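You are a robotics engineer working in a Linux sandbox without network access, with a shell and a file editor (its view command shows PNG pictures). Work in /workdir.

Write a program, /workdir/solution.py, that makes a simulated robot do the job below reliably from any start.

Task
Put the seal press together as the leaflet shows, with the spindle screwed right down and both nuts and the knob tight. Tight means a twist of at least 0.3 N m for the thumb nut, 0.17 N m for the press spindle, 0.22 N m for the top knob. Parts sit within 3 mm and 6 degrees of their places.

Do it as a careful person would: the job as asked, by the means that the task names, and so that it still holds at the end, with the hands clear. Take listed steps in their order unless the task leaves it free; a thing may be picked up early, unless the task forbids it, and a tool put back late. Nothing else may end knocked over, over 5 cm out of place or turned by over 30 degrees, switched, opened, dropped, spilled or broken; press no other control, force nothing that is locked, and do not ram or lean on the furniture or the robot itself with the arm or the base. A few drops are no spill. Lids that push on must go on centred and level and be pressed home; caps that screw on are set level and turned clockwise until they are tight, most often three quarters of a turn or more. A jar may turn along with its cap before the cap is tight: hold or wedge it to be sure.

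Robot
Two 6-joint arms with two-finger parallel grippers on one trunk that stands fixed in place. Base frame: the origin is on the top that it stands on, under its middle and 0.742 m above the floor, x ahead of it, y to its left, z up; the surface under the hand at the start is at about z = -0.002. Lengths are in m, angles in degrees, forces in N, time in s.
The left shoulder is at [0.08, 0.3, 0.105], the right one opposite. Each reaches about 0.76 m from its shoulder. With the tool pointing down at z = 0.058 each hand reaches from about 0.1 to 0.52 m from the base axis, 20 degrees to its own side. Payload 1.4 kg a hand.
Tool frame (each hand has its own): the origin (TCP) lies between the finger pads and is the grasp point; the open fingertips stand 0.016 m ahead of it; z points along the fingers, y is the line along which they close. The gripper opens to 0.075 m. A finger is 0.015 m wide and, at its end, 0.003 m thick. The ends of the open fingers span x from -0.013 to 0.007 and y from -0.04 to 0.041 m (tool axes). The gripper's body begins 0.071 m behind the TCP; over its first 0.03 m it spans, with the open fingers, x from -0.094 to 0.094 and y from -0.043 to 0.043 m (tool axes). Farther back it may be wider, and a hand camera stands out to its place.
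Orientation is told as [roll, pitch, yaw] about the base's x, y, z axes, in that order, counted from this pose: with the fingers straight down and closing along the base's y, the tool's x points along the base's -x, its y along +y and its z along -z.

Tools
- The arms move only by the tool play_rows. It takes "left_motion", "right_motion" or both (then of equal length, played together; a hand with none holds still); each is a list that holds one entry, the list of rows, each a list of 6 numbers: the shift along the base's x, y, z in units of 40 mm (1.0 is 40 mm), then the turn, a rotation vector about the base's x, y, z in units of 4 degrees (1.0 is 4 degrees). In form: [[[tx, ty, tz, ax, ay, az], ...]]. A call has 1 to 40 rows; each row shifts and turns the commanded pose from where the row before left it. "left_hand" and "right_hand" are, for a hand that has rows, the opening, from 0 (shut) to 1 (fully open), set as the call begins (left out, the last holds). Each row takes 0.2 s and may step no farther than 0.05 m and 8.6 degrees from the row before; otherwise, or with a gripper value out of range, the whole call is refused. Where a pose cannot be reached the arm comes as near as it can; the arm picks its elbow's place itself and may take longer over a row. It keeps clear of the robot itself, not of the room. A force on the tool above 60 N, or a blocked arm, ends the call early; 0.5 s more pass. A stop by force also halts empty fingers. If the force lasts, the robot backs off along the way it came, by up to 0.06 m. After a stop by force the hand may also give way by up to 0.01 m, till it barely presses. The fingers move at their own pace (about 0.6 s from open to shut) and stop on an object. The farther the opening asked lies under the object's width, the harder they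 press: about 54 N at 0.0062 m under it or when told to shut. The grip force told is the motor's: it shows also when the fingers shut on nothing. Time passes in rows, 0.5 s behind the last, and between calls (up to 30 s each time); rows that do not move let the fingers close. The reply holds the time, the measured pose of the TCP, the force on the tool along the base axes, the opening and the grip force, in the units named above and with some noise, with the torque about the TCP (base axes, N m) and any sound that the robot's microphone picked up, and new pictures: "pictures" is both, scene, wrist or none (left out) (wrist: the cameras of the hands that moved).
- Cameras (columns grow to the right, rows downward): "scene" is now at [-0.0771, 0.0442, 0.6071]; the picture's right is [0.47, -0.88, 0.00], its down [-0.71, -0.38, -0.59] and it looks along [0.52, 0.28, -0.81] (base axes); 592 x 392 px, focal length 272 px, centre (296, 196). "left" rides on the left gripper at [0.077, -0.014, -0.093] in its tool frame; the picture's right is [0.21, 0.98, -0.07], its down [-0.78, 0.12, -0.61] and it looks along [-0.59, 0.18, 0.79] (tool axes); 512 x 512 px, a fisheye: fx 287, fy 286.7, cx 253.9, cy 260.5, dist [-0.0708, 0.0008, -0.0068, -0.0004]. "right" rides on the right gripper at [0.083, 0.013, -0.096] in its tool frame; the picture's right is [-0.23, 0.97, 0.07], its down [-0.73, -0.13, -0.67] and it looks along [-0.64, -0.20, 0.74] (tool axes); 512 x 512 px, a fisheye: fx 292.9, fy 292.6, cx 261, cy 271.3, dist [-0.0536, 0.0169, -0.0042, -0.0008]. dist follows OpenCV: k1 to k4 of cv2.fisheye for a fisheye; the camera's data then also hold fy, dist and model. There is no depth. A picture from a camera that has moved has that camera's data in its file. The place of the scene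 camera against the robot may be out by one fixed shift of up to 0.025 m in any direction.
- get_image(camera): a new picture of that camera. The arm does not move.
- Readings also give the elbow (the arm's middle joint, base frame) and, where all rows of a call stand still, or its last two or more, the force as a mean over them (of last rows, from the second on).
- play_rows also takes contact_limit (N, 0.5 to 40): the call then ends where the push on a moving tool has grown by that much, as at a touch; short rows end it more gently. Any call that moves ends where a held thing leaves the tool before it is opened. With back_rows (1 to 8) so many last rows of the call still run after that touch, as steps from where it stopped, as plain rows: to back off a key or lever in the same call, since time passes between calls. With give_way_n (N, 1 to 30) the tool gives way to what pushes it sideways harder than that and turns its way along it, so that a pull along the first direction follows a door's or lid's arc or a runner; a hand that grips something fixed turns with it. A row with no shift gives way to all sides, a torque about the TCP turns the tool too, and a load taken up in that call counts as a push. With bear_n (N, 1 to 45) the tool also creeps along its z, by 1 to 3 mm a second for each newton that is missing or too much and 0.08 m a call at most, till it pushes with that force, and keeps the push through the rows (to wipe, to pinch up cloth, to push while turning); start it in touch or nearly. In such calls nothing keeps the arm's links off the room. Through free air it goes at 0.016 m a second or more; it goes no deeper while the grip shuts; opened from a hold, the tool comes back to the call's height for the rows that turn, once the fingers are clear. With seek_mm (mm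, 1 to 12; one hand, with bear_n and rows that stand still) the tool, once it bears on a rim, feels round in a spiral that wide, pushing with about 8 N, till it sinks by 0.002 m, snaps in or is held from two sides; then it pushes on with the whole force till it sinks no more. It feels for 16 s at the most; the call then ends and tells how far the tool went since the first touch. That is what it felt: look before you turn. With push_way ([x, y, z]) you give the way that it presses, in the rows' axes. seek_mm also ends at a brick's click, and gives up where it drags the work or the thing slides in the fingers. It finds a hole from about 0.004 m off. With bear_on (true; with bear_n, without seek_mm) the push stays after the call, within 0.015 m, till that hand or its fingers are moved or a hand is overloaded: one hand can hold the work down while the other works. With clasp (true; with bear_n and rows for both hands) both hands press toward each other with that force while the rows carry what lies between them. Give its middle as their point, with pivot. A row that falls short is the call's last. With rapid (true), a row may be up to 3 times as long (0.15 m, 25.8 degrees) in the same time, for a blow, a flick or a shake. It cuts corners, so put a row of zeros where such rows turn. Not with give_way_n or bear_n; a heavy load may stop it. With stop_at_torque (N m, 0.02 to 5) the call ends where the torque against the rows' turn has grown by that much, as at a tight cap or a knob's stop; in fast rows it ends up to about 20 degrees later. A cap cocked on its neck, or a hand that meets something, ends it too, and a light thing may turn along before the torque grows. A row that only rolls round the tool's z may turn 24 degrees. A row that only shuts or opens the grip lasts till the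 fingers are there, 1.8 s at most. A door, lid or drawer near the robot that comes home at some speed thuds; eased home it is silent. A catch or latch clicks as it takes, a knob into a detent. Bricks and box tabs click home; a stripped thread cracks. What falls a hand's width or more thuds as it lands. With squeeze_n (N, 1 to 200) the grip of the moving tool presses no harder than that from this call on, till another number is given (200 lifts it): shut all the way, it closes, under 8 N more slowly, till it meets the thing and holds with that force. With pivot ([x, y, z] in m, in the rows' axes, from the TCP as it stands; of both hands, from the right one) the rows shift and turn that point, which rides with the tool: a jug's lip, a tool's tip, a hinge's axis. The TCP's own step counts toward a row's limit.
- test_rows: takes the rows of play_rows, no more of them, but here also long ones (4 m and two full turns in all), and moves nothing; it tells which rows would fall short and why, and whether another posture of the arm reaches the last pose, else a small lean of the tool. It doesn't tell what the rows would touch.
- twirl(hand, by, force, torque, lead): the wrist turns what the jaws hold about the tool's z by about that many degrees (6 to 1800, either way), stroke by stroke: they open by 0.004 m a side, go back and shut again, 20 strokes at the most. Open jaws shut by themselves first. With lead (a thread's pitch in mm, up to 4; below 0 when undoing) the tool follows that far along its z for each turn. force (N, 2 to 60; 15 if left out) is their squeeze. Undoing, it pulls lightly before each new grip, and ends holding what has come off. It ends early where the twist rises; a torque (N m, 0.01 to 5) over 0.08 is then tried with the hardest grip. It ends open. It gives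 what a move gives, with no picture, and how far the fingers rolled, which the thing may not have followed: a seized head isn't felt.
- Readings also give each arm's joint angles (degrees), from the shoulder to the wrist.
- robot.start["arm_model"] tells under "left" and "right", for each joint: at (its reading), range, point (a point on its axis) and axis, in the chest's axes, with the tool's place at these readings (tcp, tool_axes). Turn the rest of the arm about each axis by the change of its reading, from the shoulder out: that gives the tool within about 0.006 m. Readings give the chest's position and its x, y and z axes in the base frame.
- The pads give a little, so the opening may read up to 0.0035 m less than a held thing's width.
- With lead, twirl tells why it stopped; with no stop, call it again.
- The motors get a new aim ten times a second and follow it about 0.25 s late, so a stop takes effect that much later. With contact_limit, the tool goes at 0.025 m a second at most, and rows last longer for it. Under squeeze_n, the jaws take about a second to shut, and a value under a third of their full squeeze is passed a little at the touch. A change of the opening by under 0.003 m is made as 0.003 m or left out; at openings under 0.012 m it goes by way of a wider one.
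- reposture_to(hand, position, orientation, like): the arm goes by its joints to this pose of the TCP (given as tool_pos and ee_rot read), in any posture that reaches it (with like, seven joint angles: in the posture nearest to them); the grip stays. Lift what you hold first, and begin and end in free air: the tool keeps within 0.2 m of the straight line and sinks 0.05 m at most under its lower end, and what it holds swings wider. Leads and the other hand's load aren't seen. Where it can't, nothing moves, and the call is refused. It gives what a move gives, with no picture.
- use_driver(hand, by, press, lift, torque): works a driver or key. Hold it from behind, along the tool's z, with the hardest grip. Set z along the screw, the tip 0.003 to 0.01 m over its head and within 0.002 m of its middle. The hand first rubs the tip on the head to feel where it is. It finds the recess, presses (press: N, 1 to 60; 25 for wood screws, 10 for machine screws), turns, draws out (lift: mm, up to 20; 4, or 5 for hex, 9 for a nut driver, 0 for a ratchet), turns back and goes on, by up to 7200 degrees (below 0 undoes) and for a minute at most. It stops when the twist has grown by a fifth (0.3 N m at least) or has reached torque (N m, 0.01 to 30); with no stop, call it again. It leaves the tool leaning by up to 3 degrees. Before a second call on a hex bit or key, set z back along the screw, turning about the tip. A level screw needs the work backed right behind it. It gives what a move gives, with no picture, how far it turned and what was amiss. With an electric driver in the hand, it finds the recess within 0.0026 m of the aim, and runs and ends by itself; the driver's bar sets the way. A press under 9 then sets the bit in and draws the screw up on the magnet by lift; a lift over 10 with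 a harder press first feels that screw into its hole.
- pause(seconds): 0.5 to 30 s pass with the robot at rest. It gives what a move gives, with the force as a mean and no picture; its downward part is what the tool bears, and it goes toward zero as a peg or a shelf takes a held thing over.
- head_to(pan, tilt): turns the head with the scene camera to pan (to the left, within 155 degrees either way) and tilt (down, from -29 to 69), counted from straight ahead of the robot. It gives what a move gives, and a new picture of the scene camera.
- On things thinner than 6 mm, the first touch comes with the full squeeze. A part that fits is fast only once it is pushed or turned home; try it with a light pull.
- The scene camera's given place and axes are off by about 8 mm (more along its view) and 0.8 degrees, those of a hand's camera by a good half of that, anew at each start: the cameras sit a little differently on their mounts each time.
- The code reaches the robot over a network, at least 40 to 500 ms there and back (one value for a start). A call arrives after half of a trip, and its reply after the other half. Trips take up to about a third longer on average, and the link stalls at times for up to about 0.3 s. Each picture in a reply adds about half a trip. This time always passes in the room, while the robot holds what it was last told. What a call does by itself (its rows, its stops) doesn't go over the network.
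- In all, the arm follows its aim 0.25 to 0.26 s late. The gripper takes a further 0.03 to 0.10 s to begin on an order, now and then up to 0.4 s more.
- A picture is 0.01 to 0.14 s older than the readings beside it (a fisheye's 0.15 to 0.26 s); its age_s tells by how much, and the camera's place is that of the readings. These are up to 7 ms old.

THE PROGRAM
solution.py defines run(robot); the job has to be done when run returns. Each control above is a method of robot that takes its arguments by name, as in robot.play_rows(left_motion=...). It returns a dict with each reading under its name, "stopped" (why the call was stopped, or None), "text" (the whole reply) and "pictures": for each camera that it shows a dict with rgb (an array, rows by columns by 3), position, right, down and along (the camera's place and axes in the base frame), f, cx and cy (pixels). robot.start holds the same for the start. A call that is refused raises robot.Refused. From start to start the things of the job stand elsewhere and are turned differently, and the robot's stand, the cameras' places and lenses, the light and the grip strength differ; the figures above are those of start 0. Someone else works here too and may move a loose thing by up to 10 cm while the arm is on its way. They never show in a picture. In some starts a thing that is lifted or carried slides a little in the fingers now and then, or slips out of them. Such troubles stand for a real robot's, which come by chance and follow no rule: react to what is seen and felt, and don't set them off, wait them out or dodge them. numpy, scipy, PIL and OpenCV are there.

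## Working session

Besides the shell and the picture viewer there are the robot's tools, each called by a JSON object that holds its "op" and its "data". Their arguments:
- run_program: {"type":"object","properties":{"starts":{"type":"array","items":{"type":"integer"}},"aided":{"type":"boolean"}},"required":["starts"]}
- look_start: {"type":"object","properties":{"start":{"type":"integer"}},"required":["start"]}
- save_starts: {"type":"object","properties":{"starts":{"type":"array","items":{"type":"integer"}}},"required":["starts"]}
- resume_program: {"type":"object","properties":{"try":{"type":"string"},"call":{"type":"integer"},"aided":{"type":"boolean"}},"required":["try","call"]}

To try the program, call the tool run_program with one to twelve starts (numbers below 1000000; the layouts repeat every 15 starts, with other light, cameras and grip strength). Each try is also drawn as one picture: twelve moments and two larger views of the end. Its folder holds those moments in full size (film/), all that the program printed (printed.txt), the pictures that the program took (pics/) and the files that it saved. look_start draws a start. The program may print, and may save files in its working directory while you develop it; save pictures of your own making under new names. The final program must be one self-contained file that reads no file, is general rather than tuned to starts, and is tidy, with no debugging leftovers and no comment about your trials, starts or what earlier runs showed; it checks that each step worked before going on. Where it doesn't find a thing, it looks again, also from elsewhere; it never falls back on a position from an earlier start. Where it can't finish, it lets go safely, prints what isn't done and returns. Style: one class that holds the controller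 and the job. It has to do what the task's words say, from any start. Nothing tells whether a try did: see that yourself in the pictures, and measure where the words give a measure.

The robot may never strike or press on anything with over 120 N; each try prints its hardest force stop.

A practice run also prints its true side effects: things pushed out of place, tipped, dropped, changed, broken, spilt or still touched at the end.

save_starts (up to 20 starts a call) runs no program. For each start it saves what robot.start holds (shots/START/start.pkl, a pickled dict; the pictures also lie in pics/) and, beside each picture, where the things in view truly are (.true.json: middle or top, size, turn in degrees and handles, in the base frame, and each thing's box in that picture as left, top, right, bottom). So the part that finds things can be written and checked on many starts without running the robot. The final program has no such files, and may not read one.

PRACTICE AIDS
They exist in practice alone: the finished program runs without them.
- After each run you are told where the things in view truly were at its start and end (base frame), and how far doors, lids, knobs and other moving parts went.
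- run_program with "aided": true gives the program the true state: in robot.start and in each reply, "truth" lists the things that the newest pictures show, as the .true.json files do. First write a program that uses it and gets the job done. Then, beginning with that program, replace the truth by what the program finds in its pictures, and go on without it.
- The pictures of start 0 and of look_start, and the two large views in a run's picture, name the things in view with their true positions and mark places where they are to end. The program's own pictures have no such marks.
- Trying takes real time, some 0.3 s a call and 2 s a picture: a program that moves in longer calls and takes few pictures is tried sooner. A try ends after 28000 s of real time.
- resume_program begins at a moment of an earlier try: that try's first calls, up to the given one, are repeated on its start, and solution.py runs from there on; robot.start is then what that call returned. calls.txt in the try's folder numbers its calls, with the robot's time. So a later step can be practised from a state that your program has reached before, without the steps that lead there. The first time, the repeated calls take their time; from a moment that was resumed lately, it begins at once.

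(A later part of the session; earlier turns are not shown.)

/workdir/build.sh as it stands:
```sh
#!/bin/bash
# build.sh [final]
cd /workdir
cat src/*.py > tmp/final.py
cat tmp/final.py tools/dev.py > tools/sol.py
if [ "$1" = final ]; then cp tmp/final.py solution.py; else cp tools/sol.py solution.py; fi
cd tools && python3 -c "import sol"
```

{"op": "run_program", "data": {"starts": [150,151,152,153,155,156,157,158,159,160,161,162], "aided": true}}

```text
start 150: the program ran to its end; ended at 124 s after 69 calls; force stops 0; side effects: none; picture: runs/050_start150/film.png
truly, at the start (base frame, m): counter die middle [0.233, 0.085, 0.006], turned -48.0 degrees; spring sleeve middle [0.654, 0.193, 0.014], turned -17.0 degrees; spring sleeve middle [0.098, -0.004, 0.014], turned 104.0 degrees; die plate middle [0.244, 0.224, 0.014], turned 58.0 degrees; press bridge middle [0.612, 0.515, 0.008], turned 173.0 degrees; fly arm middle [0.314, -0.038, 0.01], turned -122.0 degrees; thumb nut middle [0.473, 0.364, 0.005], turned 141.0 degrees; thumb nut middle [0.06, 0.137, 0.005], turned 29.0 degrees; press spindle middle [0.186, 0.02, 0.034], turned -139.0 degrees; top knob middle [0.415, 0.289, 0.011], turned 62.0 degrees; spindle block middle [0.186, 0.02, 0.014], turned -150.0 degrees; leaflet middle [0.685, 0.015, 0.139], turned -132.0 degrees
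truly, at the end (base frame, m): counter die middle [0.371, 0.165, 0.021], turned -48.0 degrees; spring sleeve middle [0.654, 0.193, 0.014], turned -17.0 degrees; spring sleeve middle [0.098, -0.004, 0.014], turned 104.0 degrees; die plate middle [0.244, 0.224, 0.014], turned 58.0 degrees; press bridge middle [0.612, 0.515, 0.008], turned 173.0 degrees; fly arm middle [0.314, -0.038, 0.01], turned -122.0 degrees; thumb nut middle [0.473, 0.364, 0.005], turned 141.0 degrees; thumb nut middle [0.06, 0.137, 0.005], turned 29.0 degrees; press spindle middle [0.186, 0.02, 0.034], turned -139.0 degrees; top knob middle [0.415, 0.289, 0.011], turned 62.0 degrees; spindle block middle [0.186, 0.02, 0.014], turned -150.0 degrees; leaflet middle [0.685, 0.015, 0.139], turned -132.0 degrees
ck (most recent call last):
  File "solution.py", line 2187, in run
    job.work()
    ~~~~~~~~^^
  File "solution.py", line 1957, in work
    self.step(*self.open_steps()[0])
    ~~~~~~~~~^^^^^^^^^^^^^^^^^^^^^^^
  File "solution.py", line 2098, in step
    raise KeyboardInterrupt
KeyboardInterrupt

start 151: the program ran to its end; ended at 109 s after 57 calls; force stops 0; side effects: none; picture: runs/050_start151/film.png
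truly, at the start (base frame, m): counter die middle [0.079, 0.157, 0.009], turned 40.0 degrees; spring sleeve middle [0.565, -0.179, 0.017], turned 21.0 degrees; spring sleeve middle [0.189, -0.006, 0.017], turned 43.0 degrees; die plate middle [0.686, -0.294, 0.017], turned 41.0 degrees; press bridge middle [0.246, 0.065, 0.011], turned -41.0 degrees; fly arm middle [0.318, -0.29, 0.013], turned -78.0 degrees; thumb nut middle [0.469, -0.275, 0.008], turned -36.0 degrees; thumb nut middle [0.516, -0.345, 0.008], turned -39.0 degrees; press spindle middle [0.519, -0.103, 0.016], turned -153.0 degrees; top knob middle [0.198, -0.162, 0.014], turned -78.0 degrees; spindle block middle [0.556, -0.268, 0.018], turned -26.0 degrees; leaflet middle [0.59, 0.079, 0.141], turned -45.0 degrees
truly, at the end (base frame, m): counter die middle [0.386, -0.165, 0.026], turned -33.0 degrees; spring sleeve middle [0.565, -0.179, 0.017], turned 21.0 degrees; spring sleeve middle [0.189, -0.006, 0.017], turned 43.0 degrees; die plate middle [0.686, -0.294, 0.017], turned 41.0 degrees; press bridge middle [0.246, 0.065, 0.011], turned -41.0 degrees; fly arm middle [0.318, -0.29, 0.013], turned -78.0 degrees; thumb nut middle [0.469, -0.275, 0.008], turned -36.0 degrees; thumb nut middle [0.516, -0.345, 0.008], turned -39.0 degrees; press spindle middle [0.519, -0.103, 0.016], turned -153.0 degrees; top knob middle [0.198, -0.162, 0.014], turned -78.0 degrees; spindle block middle [0.556, -0.268, 0.018], turned -26.0 degrees; leaflet middle [0.59, 0.079, 0.141], turned -45.0 degrees
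ck (most recent call last):
  File "solution.py", line 2187, in run
    job.work()
    ~~~~~~~~^^
  File "solution.py", line 1957, in work
    self.step(*self.open_steps()[0])
    ~~~~~~~~~^^^^^^^^^^^^^^^^^^^^^^^
  File "solution.py", line 2098, in step
    raise KeyboardInterrupt
KeyboardInterrupt

start 152: the program ran to its end; ended at 127 s after 72 calls; force stops 0; side effects: none; picture: runs/050_start152/film.png
truly, at the start (base frame, m): counter die middle [0.285, -0.45, 0.0], turned -60.0 degrees; spring sleeve middle [0.129, 0.124, 0.008], turned 12.0 degrees; spring sleeve middle [0.202, -0.15, 0.008], turned 24.0 degrees; die plate middle [0.205, 0.199, 0.008], turned -66.0 degrees; press bridge middle [0.407, 0.152, 0.002], turned 68.0 degrees; fly arm middle [0.435, -0.304, 0.004], turned -74.0 degrees; thumb nut middle [0.182, -0.206, -0.001], turned -84.0 degrees; thumb nut middle [0.217, -0.393, -0.001], turned -99.0 degrees; press spindle middle [0.275, -0.291, 0.006], turned 162.0 degrees; top knob middle [0.329, -0.026, 0.005], turned 150.0 degrees; spindle block middle [0.322, -0.36, 0.008], turned -39.0 degrees; leaflet middle [0.59, -0.272, 0.126], turned -86.0 degrees
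truly, at the end (base frame, m): counter die middle [0.281, -0.162, 0.016], turned -12.0 degrees; spring sleeve middle [0.129, 0.124, 0.008], turned 12.0 degrees; spring sleeve middle [0.202, -0.15, 0.008], turned 24.0 degrees; die plate middle [0.205, 0.199, 0.008], turned -66.0 degrees; press bridge middle [0.407, 0.152, 0.002], turned 68.0 degrees; fly arm middle [0.435, -0.304, 0.004], turned -74.0 degrees; thumb nut middle [0.182, -0.206, -0.001], turned -84.0 degrees; thumb nut middle [0.217, -0.393, -0.001], turned -99.0 degrees; press spindle middle [0.275, -0.291, 0.006], turned 162.0 degrees; top knob middle [0.329, -0.026, 0.005], turned 150.0 degrees; spindle block middle [0.322, -0.36, 0.008], turned -39.0 degrees; leaflet middle [0.59, -0.272, 0.126], turned -86.0 degrees
ck (most recent call last):
  File "solution.py", line 2187, in run
    job.work()
    ~~~~~~~~^^
  File "solution.py", line 1957, in work
    self.step(*self.open_steps()[0])
    ~~~~~~~~~^^^^^^^^^^^^^^^^^^^^^^^
  File "solution.py", line 2098, in step
    raise KeyboardInterrupt
KeyboardInterrupt

start 153: the program ran to its end; ended at 104 s after 59 calls; force stops 0; side effects: none; picture: runs/050_start153/film.png
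truly, at the start (base frame, m): counter die middle [0.211, -0.237, 0.007], turned -135.0 degrees; spring sleeve middle [0.346, -0.497, 0.015], turned 87.0 degrees; spring sleeve middle [0.163, 0.009, 0.015], turned -61.0 degrees; die plate middle [0.43, -0.106, 0.015], turned -154.0 degrees; press bridge middle [0.222, 0.254, 0.009], turned -57.0 degrees; fly arm middle [0.49, -0.261, 0.011], turned -96.0 degrees; thumb nut middle [0.314, 0.162, 0.006], turned -79.0 degrees; thumb nut middle [0.191, -0.397, 0.006], turned -86.0 degrees; press spindle middle [0.326, -0.385, 0.013], turned 143.0 degrees; top knob middle [0.086, 0.015, 0.012], turned 138.0 degrees; spindle block middle [0.37, -0.282, 0.015], turned -81.0 degrees; leaflet middle [0.622, -0.007, 0.122], turned -84.0 degrees
truly, at the end (base frame, m): counter die middle [0.31, -0.098, 0.023], turned -111.0 degrees; spring sleeve middle [0.346, -0.497, 0.015], turned 87.0 degrees; spring sleeve middle [0.163, 0.009, 0.015], turned -61.0 degrees; die plate middle [0.43, -0.106, 0.015], turned -154.0 degrees; press bridge middle [0.222, 0.254, 0.009], turned -57.0 degrees; fly arm middle [0.49, -0.261, 0.011], turned -96.0 degrees; thumb nut middle [0.314, 0.162, 0.006], turned -79.0 degrees; thumb nut middle [0.191, -0.397, 0.006], turned -86.0 degrees; press spindle middle [0.326, -0.385, 0.013], turned 143.0 degrees; top knob middle [0.086, 0.015, 0.012], turned 138.0 degrees; spindle block middle [0.37, -0.282, 0.015], turned -81.0 degrees; leaflet middle [0.622, -0.007, 0.122], turned -84.0 degrees
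ck (most recent call last):
  File "solution.py", line 2187, in run
    job.work()
    ~~~~~~~~^^
  File "solution.py", line 1957, in work
    self.step(*self.open_steps()[0])
    ~~~~~~~~~^^^^^^^^^^^^^^^^^^^^^^^
  File "solution.py", line 2098, in step
    raise KeyboardInterrupt
KeyboardInterrupt

start 155: the program ran to its end; ended at 102 s after 54 calls; force stops 0; side effects: none; picture: runs/050_start155/film.png
truly, at the start (base frame, m): counter die middle [0.387, -0.062, 0.003], turned 96.0 degrees; spring sleeve middle [0.611, -0.351, 0.011], turned 87.0 degrees; spring sleeve middle [0.348, 0.103, 0.011], turned 4.0 degrees; die plate middle [0.212, -0.172, 0.011], turned -55.0 degrees; press bridge middle [0.235, 0.207, 0.005], turned 44.0 degrees; fly arm middle [0.516, -0.134, 0.008], turned -43.0 degrees; thumb nut middle [0.408, -0.155, 0.002], turned -49.0 degrees; thumb nut middle [0.353, -0.292, 0.002], turned -6.0 degrees; press spindle middle [0.446, -0.263, 0.033], turned 62.0 degrees; top knob middle [0.239, 0.016, 0.008], turned 142.0 degrees; spindle block middle [0.446, -0.263, 0.012], turned -39.0 degrees; leaflet middle [0.54, 0.13, 0.121], turned -52.0 degrees
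truly, at the end (base frame, m): counter die middle [0.311, -0.131, 0.019], turned 98.0 degrees; spring sleeve middle [0.611, -0.351, 0.011], turned 87.0 degrees; spring sleeve middle [0.348, 0.103, 0.011], turned 4.0 degrees; die plate middle [0.212, -0.172, 0.011], turned -55.0 degrees; press bridge middle [0.235, 0.207, 0.005], turned 44.0 degrees; fly arm middle [0.516, -0.134, 0.008], turned -43.0 degrees; thumb nut middle [0.408, -0.155, 0.002], turned -49.0 degrees; thumb nut middle [0.353, -0.292, 0.002], turned -6.0 degrees; press spindle middle [0.446, -0.263, 0.033], turned 62.0 degrees; top knob middle [0.239, 0.016, 0.008], turned 142.0 degrees; spindle block middle [0.446, -0.263, 0.012], turned -39.0 degrees; leaflet middle [0.54, 0.13, 0.121], turned -52.0 degrees
ck (most recent call last):
  File "solution.py", line 2187, in run
    job.work()
    ~~~~~~~~^^
  File "solution.py", line 1957, in work
    self.step(*self.open_steps()[0])
    ~~~~~~~~~^^^^^^^^^^^^^^^^^^^^^^^
  File "solution.py", line 2098, in step
    raise KeyboardInterrupt
KeyboardInterrupt

start 156: the program ran to its end; ended at 109 s after 58 calls; force stops 0; side effects: none; picture: runs/050_start156/film.png
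truly, at the start (base frame, m): counter die middle [0.391, 0.502, 0.002], turned -108.0 degrees; spring sleeve middle [0.128, 0.117, 0.009], turned 46.0 degrees; spring sleeve middle [0.246, -0.142, 0.009], turned 171.0 degrees; die plate middle [0.119, 0.528, 0.009], turned 140.0 degrees; press bridge middle [0.198, 0.405, 0.004], turned 167.0 degrees; fly arm middle [0.37, 0.152, 0.006], turned 125.0 degrees; thumb nut middle [0.132, -0.017, 0.001], turned -54.0 degrees; thumb nut middle [0.246, 0.011, 0.001], turned 98.0 degrees; press spindle middle [0.325, -0.035, 0.03], turned -30.0 degrees; top knob middle [0.396, 0.306, 0.006], turned 93.0 degrees; leaflet middle [0.599, 0.12, 0.135], turned -88.0 degrees; spindle block middle [0.325, -0.035, 0.01], turned -55.0 degrees
truly, at the end (base frame, m): counter die middle [0.263, 0.191, 0.017], turned -157.0 degrees; spring sleeve middle [0.128, 0.117, 0.009], turned 46.0 degrees; spring sleeve middle [0.246, -0.142, 0.009], turned 171.0 degrees; die plate middle [0.119, 0.528, 0.009], turned 140.0 degrees; press bridge middle [0.198, 0.405, 0.004], turned 167.0 degrees; fly arm middle [0.37, 0.152, 0.006], turned 125.0 degrees; thumb nut middle [0.132, -0.017, 0.001], turned -54.0 degrees; thumb nut middle [0.246, 0.011, 0.001], turned 98.0 degrees; press spindle middle [0.325, -0.035, 0.03], turned -30.0 degrees; top knob middle [0.396, 0.306, 0.006], turned 93.0 degrees; spindle block middle [0.325, -0.035, 0.01], turned -55.0 degrees; leaflet middle [0.599, 0.12, 0.135], turned -88.0 degrees
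ck (most recent call last):
  File "solution.py", line 2187, in run
    job.work()
    ~~~~~~~~^^
  File "solution.py", line 1957, in work
    self.step(*self.open_steps()[0])
    ~~~~~~~~~^^^^^^^^^^^^^^^^^^^^^^^
  File "solution.py", line 2098, in step
    raise KeyboardInterrupt
KeyboardInterrupt

start 157: the program ran to its end; ended at 113 s after 50 calls; force stops 0; side effects: none; picture: runs/050_start157/film.png
truly, at the start (base frame, m): counter die middle [0.469, -0.339, 0.007], turned -168.0 degrees; spring sleeve middle [0.114, -0.125, 0.015], turned 160.0 degrees; spring sleeve middle [0.714, -0.287, 0.015], turned -159.0 degrees; die plate middle [0.148, 0.004, 0.015], turned -56.0 degrees; press bridge middle [0.224, 0.128, 0.009], turned -61.0 degrees; fly arm middle [0.27, -0.292, 0.011], turned -52.0 degrees; thumb nut middle [0.295, -0.194, 0.006], turned -138.0 degrees; thumb nut middle [0.449, -0.117, 0.006], turned 138.0 degrees; press spindle middle [0.536, -0.175, 0.014], turned -16.0 degrees; top knob middle [0.324, -0.031, 0.012], turned 123.0 degrees; spindle block middle [0.505, -0.255, 0.016], turned -47.0 degrees; leaflet middle [0.62, 0.058, 0.126], turned -46.0 degrees
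truly, at the end (base frame, m): counter die middle [0.339, -0.14, 0.023], turned -77.0 degrees; spring sleeve middle [0.114, -0.125, 0.015], turned 160.0 degrees; spring sleeve middle [0.714, -0.287, 0.015], turned -159.0 degrees; die plate middle [0.148, 0.004, 0.015], turned -56.0 degrees; press bridge middle [0.224, 0.128, 0.009], turned -61.0 degrees; fly arm middle [0.27, -0.292, 0.011], turned -52.0 degrees; thumb nut middle [0.295, -0.194, 0.006], turned -138.0 degrees; thumb nut middle [0.449, -0.117, 0.006], turned 138.0 degrees; press spindle middle [0.536, -0.175, 0.014], turned -16.0 degrees; top knob middle [0.324, -0.031, 0.012], turned 123.0 degrees; spindle block middle [0.505, -0.255, 0.016], turned -47.0 degrees; leaflet middle [0.62, 0.058, 0.126], turned -46.0 degrees
ck (most recent call last):
  File "solution.py", line 2187, in run
    job.work()
    ~~~~~~~~^^
  File "solution.py", line 1957, in work
    self.step(*self.open_steps()[0])
    ~~~~~~~~~^^^^^^^^^^^^^^^^^^^^^^^
  File "solution.py", line 2098, in step
    raise KeyboardInterrupt
KeyboardInterrupt

start 158: the program ran to its end; ended at 108 s after 62 calls; force stops 0; side effects: none; picture: runs/050_start158/film.png
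truly, at the start (base frame, m): counter die middle [0.62, -0.306, -0.001], turned 92.0 degrees; spring sleeve middle [0.172, -0.124, 0.007], turned -172.0 degrees; spring sleeve middle [0.237, 0.183, 0.007], turned -78.0 degrees; die plate middle [0.255, 0.071, 0.007], turned 94.0 degrees; press bridge middle [0.412, -0.039, 0.001], turned 21.0 degrees; fly arm middle [0.64, -0.176, 0.003], turned 127.0 degrees; thumb nut middle [0.36, -0.267, -0.002], turned 170.0 degrees; thumb nut middle [0.333, -0.333, -0.002], turned 118.0 degrees; press spindle middle [0.487, -0.093, 0.027], turned 66.0 degrees; top knob middle [0.252, -0.24, 0.004], turned 144.0 degrees; spindle block middle [0.487, -0.093, 0.007], turned -25.0 degrees; leaflet middle [0.581, 0.097, 0.123], turned -42.0 degrees
truly, at the end (base frame, m): counter die middle [0.315, -0.12, 0.014], turned 140.0 degrees; spring sleeve middle [0.172, -0.124, 0.007], turned -172.0 degrees; spring sleeve middle [0.237, 0.183, 0.007], turned -78.0 degrees; die plate middle [0.255, 0.071, 0.007], turned 94.0 degrees; press bridge middle [0.412, -0.039, 0.001], turned 21.0 degrees; fly arm middle [0.64, -0.176, 0.003], turned 127.0 degrees; thumb nut middle [0.36, -0.267, -0.002], turned 170.0 degrees; thumb nut middle [0.333, -0.333, -0.002], turned 118.0 degrees; press spindle middle [0.487, -0.093, 0.027], turned 66.0 degrees; top knob middle [0.252, -0.24, 0.004], turned 144.0 degrees; spindle block middle [0.487, -0.093, 0.007], turned -25.0 degrees; leaflet middle [0.581, 0.097, 0.123], turned -42.0 degrees
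ck (most recent call last):
  File "solution.py", line 2187, in run
    job.work()
    ~~~~~~~~^^
  File "solution.py", line 1957, in work
    self.step(*self.open_steps()[0])
    ~~~~~~~~~^^^^^^^^^^^^^^^^^^^^^^^
  File "solution.py", line 2098, in step
    raise KeyboardInterrupt
KeyboardInterrupt

start 159: the program ran to its end; ended at 123 s after 65 calls; force stops 0; side effects: none; picture: runs/050_start159/film.png
truly, at the start (base frame, m): counter die middle [0.137, 0.217, 0.001], turned -115.0 degrees; spring sleeve middle [0.322, 0.116, 0.009], turned -2.0 degrees; spring sleeve middle [0.178, -0.019, 0.009], turned 123.0 degrees; die plate middle [0.363, 0.521, 0.009], turned -5.0 degrees; press bridge middle [0.672, 0.302, 0.003], turned 101.0 degrees; fly arm middle [0.181, 0.356, 0.006], turned -49.0 degrees; thumb nut middle [0.297, 0.418, 0.0], turned 141.0 degrees; thumb nut middle [0.128, 0.07, 0.0], turned -145.0 degrees; press spindle middle [0.395, 0.113, 0.008], turned 157.0 degrees; top knob middle [0.439, 0.325, 0.006], turned 68.0 degrees; leaflet middle [0.537, 0.022, 0.115], turned -137.0 degrees; spindle block middle [0.209, 0.074, 0.01], turned -145.0 degrees
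truly, at the end (base frame, m): counter die middle [0.332, 0.232, 0.017], turned -137.0 degrees; spring sleeve middle [0.322, 0.116, 0.009], turned -2.0 degrees; spring sleeve middle [0.178, -0.019, 0.009], turned 123.0 degrees; die plate middle [0.363, 0.521, 0.009], turned -5.0 degrees; press bridge middle [0.672, 0.302, 0.003], turned 101.0 degrees; fly arm middle [0.181, 0.356, 0.006], turned -49.0 degrees; thumb nut middle [0.297, 0.418, 0.0], turned 141.0 degrees; thumb nut middle [0.128, 0.07, 0.0], turned -145.0 degrees; press spindle middle [0.395, 0.113, 0.008], turned 157.0 degrees; top knob middle [0.439, 0.325, 0.006], turned 68.0 degrees; spindle block middle [0.209, 0.074, 0.01], turned -145.0 degrees; leaflet middle [0.537, 0.022, 0.115], turned -137.0 degrees
ck (most recent call last):
  File "solution.py", line 2187, in run
    job.work()
    ~~~~~~~~^^
  File "solution.py", line 1957, in work
    self.step(*self.open_steps()[0])
    ~~~~~~~~~^^^^^^^^^^^^^^^^^^^^^^^
  File "solution.py", line 2098, in step
    raise KeyboardInterrupt
KeyboardInterrupt

start 160: the program ran to its end; ended at 137 s after 77 calls; force stops 0; side effects: none; picture: runs/050_start160/film.png
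truly, at the start (base frame, m): counter die middle [0.096, 0.003, 0.005], turned -123.0 degrees; spring sleeve middle [0.167, 0.353, 0.013], turned -7.0 degrees; spring sleeve middle [0.654, 0.269, 0.013], turned 40.0 degrees; die plate middle [0.517, 0.397, 0.013], turned 158.0 degrees; press bridge middle [0.4, 0.494, 0.007], turned -173.0 degrees; fly arm middle [0.205, -0.097, 0.009], turned 61.0 degrees; thumb nut middle [0.17, 0.127, 0.004], turned 145.0 degrees; thumb nut middle [0.091, 0.115, 0.004], turned -99.0 degrees; press spindle middle [0.316, 0.027, 0.034], turned -170.0 degrees; top knob middle [0.255, 0.252, 0.01], turned 85.0 degrees; spindle block middle [0.316, 0.027, 0.013], turned -156.0 degrees; leaflet middle [0.596, 0.014, 0.139], turned -135.0 degrees
truly, at the end (base frame, m): counter die middle [0.317, 0.211, 0.021], turned -96.0 degrees; spring sleeve middle [0.167, 0.353, 0.013], turned -7.0 degrees; spring sleeve middle [0.654, 0.269, 0.013], turned 40.0 degrees; die plate middle [0.517, 0.397, 0.013], turned 158.0 degrees; press bridge middle [0.4, 0.494, 0.007], turned -173.0 degrees; fly arm middle [0.205, -0.097, 0.009], turned 61.0 degrees; thumb nut middle [0.17, 0.127, 0.004], turned 145.0 degrees; thumb nut middle [0.091, 0.115, 0.004], turned -99.0 degrees; press spindle middle [0.316, 0.027, 0.034], turned -170.0 degrees; top knob middle [0.255, 0.252, 0.01], turned 85.0 degrees; spindle block middle [0.316, 0.027, 0.013], turned -156.0 degrees; leaflet middle [0.596, 0.014, 0.139], turned -135.0 degrees
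ck (most recent call last):
  File "solution.py", line 2187, in run
    job.work()
    ~~~~~~~~^^
  File "solution.py", line 1957, in work
    self.step(*self.open_steps()[0])
    ~~~~~~~~~^^^^^^^^^^^^^^^^^^^^^^^
  File "solution.py", line 2098, in step
    raise KeyboardInterrupt
KeyboardInterrupt

start 161: the program ran to its end; ended at 148 s after 100 calls; force stops 0; side effects: none; picture: runs/050_start161/film.png
truly, at the start (base frame, m): counter die middle [0.524, -0.326, 0.009], turned 15.0 degrees; spring sleeve middle [0.133, -0.016, 0.017], turned 29.0 degrees; spring sleeve middle [0.669, -0.254, 0.017], turned 30.0 degrees; die plate middle [0.308, 0.097, 0.017], turned 152.0 degrees; press bridge middle [0.115, -0.135, 0.011], turned 148.0 degrees; fly arm middle [0.468, -0.057, 0.014], turned 168.0 degrees; thumb nut middle [0.192, 0.053, 0.008], turned 45.0 degrees; thumb nut middle [0.571, -0.267, 0.008], turned -21.0 degrees; press spindle middle [0.596, -0.141, 0.016], turned 15.0 degrees; top knob middle [0.246, 0.244, 0.014], turned -96.0 degrees; spindle block middle [0.494, -0.224, 0.018], turned -17.0 degrees; leaflet middle [0.553, 0.114, 0.134], turned -42.0 degrees
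truly, at the end (base frame, m): counter die middle [0.337, -0.132, 0.026], turned 60.0 degrees; spring sleeve middle [0.133, -0.016, 0.017], turned 29.0 degrees; spring sleeve middle [0.669, -0.254, 0.017], turned 30.0 degrees; die plate middle [0.308, 0.097, 0.017], turned 152.0 degrees; press bridge middle [0.115, -0.135, 0.011], turned 148.0 degrees; fly arm middle [0.468, -0.057, 0.014], turned 168.0 degrees; thumb nut middle [0.192, 0.053, 0.008], turned 45.0 degrees; thumb nut middle [0.571, -0.267, 0.008], turned -21.0 degrees; press spindle middle [0.596, -0.141, 0.016], turned 15.0 degrees; top knob middle [0.246, 0.244, 0.014], turned -96.0 degrees; spindle block middle [0.494, -0.224, 0.018], turned -17.0 degrees; leaflet middle [0.553, 0.114, 0.134], turned -42.0 degrees
ck (most recent call last):
  File "solution.py", line 2187, in run
    job.work()
    ~~~~~~~~^^
  File "solution.py", line 1957, in work
    self.step(*self.open_steps()[0])
    ~~~~~~~~~^^^^^^^^^^^^^^^^^^^^^^^
  File "solution.py", line 2098, in step
    raise KeyboardInterrupt
KeyboardInterrupt

start 162: the program ran to its end; ended at 153 s after 107 calls; force stops 0; side effects: none; picture: runs/050_start162/film.png
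truly, at the start (base frame, m): counter die middle [0.521, -0.504, 0.005], turned 30.0 degrees; spring sleeve middle [0.174, 0.084, 0.013], turned -28.0 degrees; die plate middle [0.448, -0.115, 0.013], turned -54.0 degrees; press bridge middle [0.165, -0.096, 0.007], turned -152.0 degrees; fly arm middle [0.738, -0.32, 0.01], turned -104.0 degrees; thumb nut middle [0.258, -0.364, 0.004], turned 70.0 degrees; thumb nut middle [0.07, 0.048, 0.004], turned -2.0 degrees; press spindle middle [0.508, -0.401, 0.011], turned -83.0 degrees; top knob middle [0.256, 0.004, 0.01], turned 149.0 degrees; spindle block middle [0.533, -0.35, 0.014], turned -73.0 degrees; leaflet middle [0.587, -0.007, 0.133], turned -54.0 degrees
truly, at the end (base frame, m): counter die middle [0.355, -0.21, 0.021], turned 62.0 degrees; spring sleeve middle [0.636, -0.493, 0.013], turned 137.0 degrees; spring sleeve middle [0.174, 0.084, 0.013], turned -28.0 degrees; die plate middle [0.448, -0.115, 0.013], turned -54.0 degrees; press bridge middle [0.165, -0.096, 0.007], turned -152.0 degrees; fly arm middle [0.738, -0.32, 0.01], turned -104.0 degrees; thumb nut middle [0.258, -0.364, 0.004], turned 70.0 degrees; thumb nut middle [0.07, 0.048, 0.004], turned -2.0 degrees; press spindle middle [0.508, -0.401, 0.011], turned -83.0 degrees; top knob middle [0.256, 0.004, 0.01], turned 149.0 degrees; spindle block middle [0.533, -0.35, 0.014], turned -73.0 degrees; leaflet middle [0.587, -0.007, 0.133], turned -54.0 degrees
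ck (most recent call last):
  File "solution.py", line 2187, in run
    job.work()
    ~~~~~~~~^^
  File "solution.py", line 1957, in work
    self.step(*self.open_steps()[0])
    ~~~~~~~~~^^^^^^^^^^^^^^^^^^^^^^^
  File "solution.py", line 2098, in step
    raise KeyboardInterrupt
KeyboardInterrupt
```

```bash
cd /workdir && for d in runs/050_start*; do echo $d; grep -E "DIE ring|TROUBLE" $d/dev.txt | cut -c1-160; done; sed -n '/^def engraving/,/^def /p' src/*.py
```

```text
runs/050_start150
[65 112s] DIE ring 10.9 tilt [0.8 -1.1] 1.4 z 17.1 -48.0 tilt 0
[67 118s] DIE ring 12.1 tilt [1. -0.9] 1.3 z 16.9 -48.0 tilt 0
[69 124s] DIE ring 2.1 tilt [0.8 -1.] 1.3 z 16.9 -48.0 tilt 0
runs/050_start151
[53 99s] DIE ring 11.1 tilt [-0.6 -0.7] 0.9 z 16.1 -33.0 tilt 0
[55 103s] DIE ring 13.0 tilt [-0.4 -0.3] 0.5 z 16.7 -33.0 tilt 0
[57 109s] DIE ring 12.6 tilt [-0.9 -0.4] 0.9 z 16.7 -33.0 tilt 0
runs/050_start152
[68 118s] DIE ring 8.3 tilt [0.6 -0.8] 1.0 z 16.5 -12.0 tilt 0
[70 121s] DIE ring 18.8 tilt [0.6 -0.3] 0.7 z 16.7 -12.0 tilt 0
[72 127s] DIE ring 6.1 tilt [0.3 -0.6] 0.6 z 16.6 -12.0 tilt 0
runs/050_start153
[55 96s] DIE ring 7.1 tilt [0.8 -0.7] 1.1 z 16.3 -111.0 tilt 0
[57 99s] DIE ring 16.0 tilt [0.8 -0.2] 0.8 z 16.6 -111.0 tilt 0
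[59 104s] DIE ring 4.9 tilt [0.3 -0.3] 0.4 z 16.5 -111.0 tilt 0
runs/050_start155
[50 91s] DIE ring 7.6 tilt [0.2 0.6] 0.7 z 16.2 98.0 tilt 0
[52 96s] DIE ring 13.2 tilt [-0.1 0.2] 0.2 z 16.8 98.0 tilt 0
[54 102s] DIE ring 1.5 tilt [0.2 0.1] 0.2 z 16.8 98.0 tilt 0
runs/050_start156
[54 98s] DIE ring 4.7 tilt [-1.5 -1.5] 2.2 z 17.7 -157.0 tilt 0
[56 103s] DIE ring 6.7 tilt [-1.4 -1.1] 1.8 z 17.4 -157.0 tilt 0
[58 109s] DIE ring 4.8 tilt [-1.7 -0.9] 1.9 z 17.4 -157.0 tilt 0
runs/050_start157
[46 102s] DIE ring 4.9 tilt [0. 0.4] 0.4 z 16.6 -77.0 tilt 0
[48 106s] DIE ring 5.8 tilt [0.3 -0.3] 0.4 z 16.8 -77.0 tilt 0
[50 113s] DIE ring 1.9 tilt [-0.2 -0.4] 0.5 z 16.8 -77.0 tilt 0
runs/050_start158
[58 99s] DIE ring 6.3 tilt [-0.4 -0.7] 0.8 z 16.4 140.0 tilt 0
[60 103s] DIE ring 8.9 tilt [0.2 -1.6] 1.6 z 16.8 140.0 tilt 0
[62 108s] DIE ring 1.0 tilt [0.4 -1.6] 1.7 z 17.2 140.0 tilt 0
runs/050_start159
[61 113s] DIE ring 4.8 tilt [2. -0.5] 2.0 z 16.7 -137.0 tilt 0
[63 117s] DIE ring 15.9 tilt [2.1 -0.6] 2.2 z 17.0 -137.0 tilt 0
[65 123s] DIE ring 7.9 tilt [1.4 -0.1] 1.4 z 17.0 -137.0 tilt 0
runs/050_start160
[73 128s] DIE ring 7.3 tilt [1.3 0.2] 1.3 z 16.7 -96.0 tilt 0
[75 131s] DIE ring 10.6 tilt [1.7 0.1] 1.7 z 16.5 -96.0 tilt 0
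[77 137s] DIE ring 1.4 tilt [0.9 0.2] 0.9 z 16.7 -96.0 tilt 0
runs/050_start161
[96 138s] DIE ring 6.0 tilt [0.5 0.6] 0.8 z 16.4 60.0 tilt 0
[98 142s] DIE ring 5.3 tilt [1. 0.] 1.0 z 17.0 60.0 tilt 0
[100 148s] DIE ring 1.6 tilt [0.2 -0.1] 0.2 z 16.9 60.0 tilt 0
runs/050_start162
[103 143s] DIE ring 24.0 tilt [0.2 -0.7] 0.7 z 16.6 62.0 tilt 0
[105 147s] DIE ring 10.8 tilt [0.2 -0.5] 0.5 z 16.6 62.0 tilt 0
[107 153s] DIE ring 6.4 tilt [0.2 -0.6] 0.6 z 16.9 62.0 tilt 0
def engraving(picture, frame):
    """How much darker than its sides the picture is along the fine ring that is cut into the top of the die."""
    rings = np.multiply.outer((10.7, 12, 13.3), turn(Z, np.arange(90) * 4 * DEG)[:, :3, 0]) + 18 * Z
    light = sample(picture["light"], project(picture, carry(frame, rings * MM)))
    return np.log(light.mean(2) + 0.01).mean(1) @ (0.5, -1, 0.5)


def blot(mask, picture, shape, frame, rim=3):
```

```bash
cd /workdir && sed -i '/^OPT\["steps"\]=1/d' tools/opt.py && cat tools/opt.py && cat src/20_shapes.py src/45_parts.py
```

```text
OPT.update(trace="locate make_ready take seize put_down shove turn_over staging drag bring set_on seize_again uncover hover pass_gate push_home start_thread is_fast screw_down tighten height_on_seat let_go")


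# ---------------------------------------------------------------- shapes (in mm, for a kit of size 1)

def solid(paint, corners, spacing=2.2):
    """A convex solid with its faces' planes and with points strung along its edges."""
    corners = np.asarray(corners, float) * MM
    hull = ConvexHull(corners, qhull_options="Qt C-1e-9")
    planes, face = np.unique(hull.equations.round(7), axis=0, return_inverse=True)
    face = face.ravel()
    marks = []
    for (index, triangle), side in product(enumerate(hull.simplices), range(3)):
        faces = face[index], face[hull.neighbors[index, side]]
        if faces[0] < faces[1]:
            start, end = corners[np.delete(triangle, side)]
            count = int(norm(end - start) / (spacing * MM)) + 1
            run = (end - start) / count
            marks += [[*(start + run * (step + 0.5)), *run, *faces] for step in range(count)]
    marks = np.array(marks)
    middle = corners.mean(0)
    return Record(paint=paint, corners=corners, middle=middle, radius=norm(corners - middle).max(), planes=planes,
                  points=marks[:, :3], runs=marks[:, 3:6], faces=marks[:, 6:].astype(int))


def lathe(paint, profile, x=0, y=0, sides=24):
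    angles = np.arange(sides) * 2 * np.pi / sides
    gain = 3 / (2 + np.cos(np.pi / sides))
    return solid(paint, [[x + gain * r * np.cos(a), y + gain * r * np.sin(a), z] for r, z in profile for a in angles])


def disc(paint, radius, z, x=0, y=0, sides=24):
    return lathe(paint, [(radius, z - 0.05), (radius, z + 0.05)], x, y, sides)


def box(paint, length, width, low, high, x=0, y=0, spacing=2.2):
    return solid(paint, list(product((x - length / 2, x + length / 2), (y - width / 2, y + width / 2), (low, high))),
                 spacing)


def moved(shape, frame, size=1.0):
    grown = frame @ np.diag([size, size, size, 1])
    result = []
    for part in shape:
        normals = part.planes[:, :3] @ frame[:3, :3].T
        result.append(Record(paint=part.paint, corners=carry(grown, part.corners), middle=carry(grown, part.middle),
                             planes=np.c_[normals, size * part.planes[:, 3] - normals @ frame[:3, 3]],
                             radius=size * part.radius, points=carry(grown, part.points),
                             runs=part.runs @ grown[:3, :3].T, faces=part.faces))
    return result


def finger(side):
    cuts = [[(x, side * y, z) for x in (6.5, back) for y in (inner, outer)] for z, back, inner, outer in
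            ((13.6, -5.5, -0.17, 2.87), (-12.3, -28.2, 0.54, 7.5), (-55.3, -68.6, 4, 25.4), (-66, -68.6, 4, 25.4))]
    return [solid("finger", cuts[0] + cuts[1]), solid("finger", cuts[1] + cuts[2] + cuts[3])]


POSTS = (-62, 62)
BALL = [(15 * np.sin(a), 12 - 14.9 * np.cos(a)) for a in (np.arange(8) + 0.5) * np.pi / 8]
FINGERS = {side: finger(side) for side in (-1, 1)}
SHAPES = {
    "base": [box("green", 219.8, 89.6, 0.7, 14.7),
             disc("steel", 27.9, 21.9, sides=36), disc("green", 20.7, 22, sides=36),
             *(disc("steel", 5.4, 19.2, x, y, 12) for x in (-98.1, 98.1) for y in (-32.1, 32.1)),
             *(lathe("steel", [(6.9, 22), (6.9, 83.7), (5.9, 84.7)], x, sides=16) for x in POSTS),
             *(lathe("steel", [(3.9, 84.7), (3.9, 108.1), (3.1, 108.9)], x, sides=16) for x in POSTS)],
    "die": [lathe("copper", [(19.5, 0), (20, 1), (20, 17.2), (19.2, 18)], sides=32)],
    "sleeve": [lathe("red", [(12.5, 0), (12.5, 34)]), disc("hole", 7.5, 34)],
    "plate": [box("polish", 156, 41.6, 14.2, 28.3), lathe("black", [(10.9, 28.3), (10.9, 34)]),
              lathe("brass", [(19.8, 0), (19.8, 14.2)]),
              *(disc("hole", 7.8, z, x) for x in POSTS for z in (14.2, 28.3))],
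    "bridge": [box("green", 156, 35.7, 0, 18.1), lathe("brass", [(14.9, 18.1), (14.9, 22.3)]), disc("hole", 8.6, 22.3),
               disc("hole", 8.6, 0), *(disc("hole", 4.8, z, x, sides=12) for x in POSTS for z in (0, 18.1))],
    "nut": [lathe("brass", [(13.5, 5.3), (14.2, 6), (14.2, 15.3), (13.5, 16)], sides=32),
            lathe("brass", [(8, 0), (8, 5.3)]), disc("hole", 4.2, 0, sides=12)],
    "spindle": [lathe("steel", [(15.1, 29.8), (15.8, 30.5), (15.8, 49.2), (15.1, 49.9)], sides=32),
                lathe("thread", [(7.3, 0), (7.3, 29.8)], sides=16), box("square", 11.3, 11.3, 49.9, 58.4),
                lathe("square", [(3.8, 58.4), (3.8, 66.2), (3.2, 66.8)], sides=16)],
    "fly arm": [box("black", 146, 15.8, 0, 9.8), box("black", 25.9, 25.9, 0, 9.9),
                *(lathe("brass", BALL, x, sides=18) for x in (-82, 82))],
    "knob": [lathe("black", [(10, 10.6), (14.4, 11.8), (14.4, 23), (13.4, 24.6), (6, 28)]),
             lathe("black", [(9.8, 0), (9.8, 10.6)])],
    "block": [box("wood", 60, 60, 0, 35.4)],
}
PALE = ("steel", "thread", "square", "polish", "wood")  # paints that may look much like the table
ROUND = ("die", "sleeve", "nut", "knob", "spindle")


# ---------------------------------------------------------------- the parts (in mm, for a kit of size 1)

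def part(grip, width, seat, gates, squeeze=200, pitch=0, twist=0):
    """grip: height at which it is held. seat and gates: height of its foot when it is home, and where it may catch on
    the way there. twist: what counts as tight (N m)."""
    return Record(grip=grip, width=width, seat=seat, gates=gates, squeeze=squeeze, pitch=pitch, twist=twist)


PARTS = {
    "die": part(16, 40, 16, (22,)),
    "sleeve": part(25, 25, 22, (109, 84), squeeze=20),
    "plate": part(20, 42, 42, (95, 70)),
    "bridge": part(10, 36, 84, (109,)),
    "nut": part(11, 27.2, 102, (109,), pitch=1.25, twist=0.3),
    "spindle": part(41, 31, 76, (106,), pitch=2, twist=0.17),
    "fly arm": part(8.5, 26, 127, (143, 135)),
    "knob": part(17.5, 29, 136, (143,), pitch=1.25, twist=0.22),
}
STEPS = (("die", 0), ("sleeve", -62), ("sleeve", 62), ("plate", 0), ("bridge", 0), ("nut", -62), ("nut", 62),
         ("spindle", 0), ("fly arm", 0), ("knob", 0))
MIDDLES = {"base": 0, "block": 17.5 * MM, **{kind: PARTS[kind].grip * MM for kind in PARTS}}
KIT = ("base", "bridge", "fly arm", "plate", "block", "die", "sleeve", "sleeve", "knob", "nut", "nut", "spindle")
FACES = {"spindle": (90, 0), "sleeve": (0, 90), "knob": (0, 68, 90), "nut": (0, 90, 180), "die": (0, 90),
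         "plate": (0, 90, 180), "bridge": (0, 90, 180), "fly arm": (0, 80, 180, 106)}  # how far it may lie tipped over
HEIGHTS = {"plate": 34, "bridge": 22.3, "fly arm": 10}  # of the long parts, at their middles
CLEAR = {**dict.fromkeys(KIT, 0.7),  # how much of its outline has to show for a thing to count as found
         "spindle": 0.52, "block": 0.6, "bridge": 0.62, "plate": 0.66}
CAPS = ("nut", "knob")  # they stay on only once their thread has caught
SPINDLE_THREAD = 16  # the spindle rests less than this above its seat before it is screwed in
WAISTS = {"die": 9, "spindle": 39.85}  # turned end for end about this height, they have much the same outline
HOME_WITHIN = 0.0028
ENDS = {"plate": (-66, 66), "bridge": (-66, 66), "fly arm": (-82, 82)}
HOSTS = {"spindle": "bridge", "fly arm": "spindle", "knob": "spindle"}
SEARCH = [0.75 * MM * n ** 0.65 * np.array([np.cos(2.4 * n), np.sin(2.4 * n)]) for n in (0, *range(15))]  # a spiral


def tipped(kind, face, slope=0):
    """The pose of a thing, from its middle, that has tipped over that far. Long things roll about their length,
    and slope where they lean on something."""
    return turn(Y, slope * DEG) @ turn(Y if kind in ROUND else X, face * DEG) @ shift(z=-MIDDLES[kind])


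def is_leaning(kind, place):
    return kind in HEIGHTS and abs(place[2, 0]) > 0.12
```

```bash
cd /workdir && ./build.sh final && awk 'length>120' tmp/final.py | wc -l && wc -l solution.py && grep -nE "open\(|pickle|OPT|truth|dev\b|start [0-9]|TODO|print\(" solution.py | head -20; sed -n 1,40p solution.py; python -m pyflakes solution.py 2>&1 | head
```

```text
0
1969 solution.py
1945:                print(f"Trouble: {trouble}.")
1958:            print("The seal press is put together.")
1960:            print(f"Stopped: {trouble}. Not done:", ", ".join(kind for kind, _ in self.open_steps()))
"""Puts the seal press together: counter die, sleeves, die plate, bridge, nuts, spindle, fly arm, knob.

Every thing is a few convex solids whose outline is fitted to the pictures. All fits feed one Kalman filter, which
estimates the arms' errors, the cameras' mounts, the size of the kit and the places of the things. The arm nearer to
the base does the fitting; the other one only fetches what lies out of its reach. The arms are soft, so touch is read
mainly from how far the hand stays behind its aim. Lengths are in m and angles in radians unless told otherwise.
"""
from contextlib import suppress
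from itertools import product
from types import SimpleNamespace as Record

import cv2
import numpy as np
from scipy.spatial import ConvexHull
from scipy.spatial.transform import Rotation

MM = 1e-3
DEG = np.pi / 180
HANDS = ("left", "right")
X, Y, Z = np.eye(3)


# ---------------------------------------------------------------- poses and cameras

def pose(rotation=np.eye(3), position=(0, 0, 0)):
    """Homogeneous transforms; like the other helpers here it also takes stacks."""
    rotation, position = np.asarray(rotation, float), np.asarray(position, float)
    result = np.zeros(np.broadcast_shapes(rotation.shape[:-2], position.shape[:-1]) + (4, 4))
    result[..., :3, :3], result[..., :3, 3], result[..., 3, 3] = rotation, position, 1
    return result


def shift(x=0, y=0, z=0):
    return pose(position=np.stack(np.broadcast_arrays(x, y, z), -1))


def turn(axis, angle=1.0):
    vectors = np.asarray(angle, float)[..., None] * axis
    return pose(Rotation.from_rotvec(vectors.reshape(-1, 3)).as_matrix().reshape(vectors.shape + (3,)))

python3.13: No module named pyflakes
```

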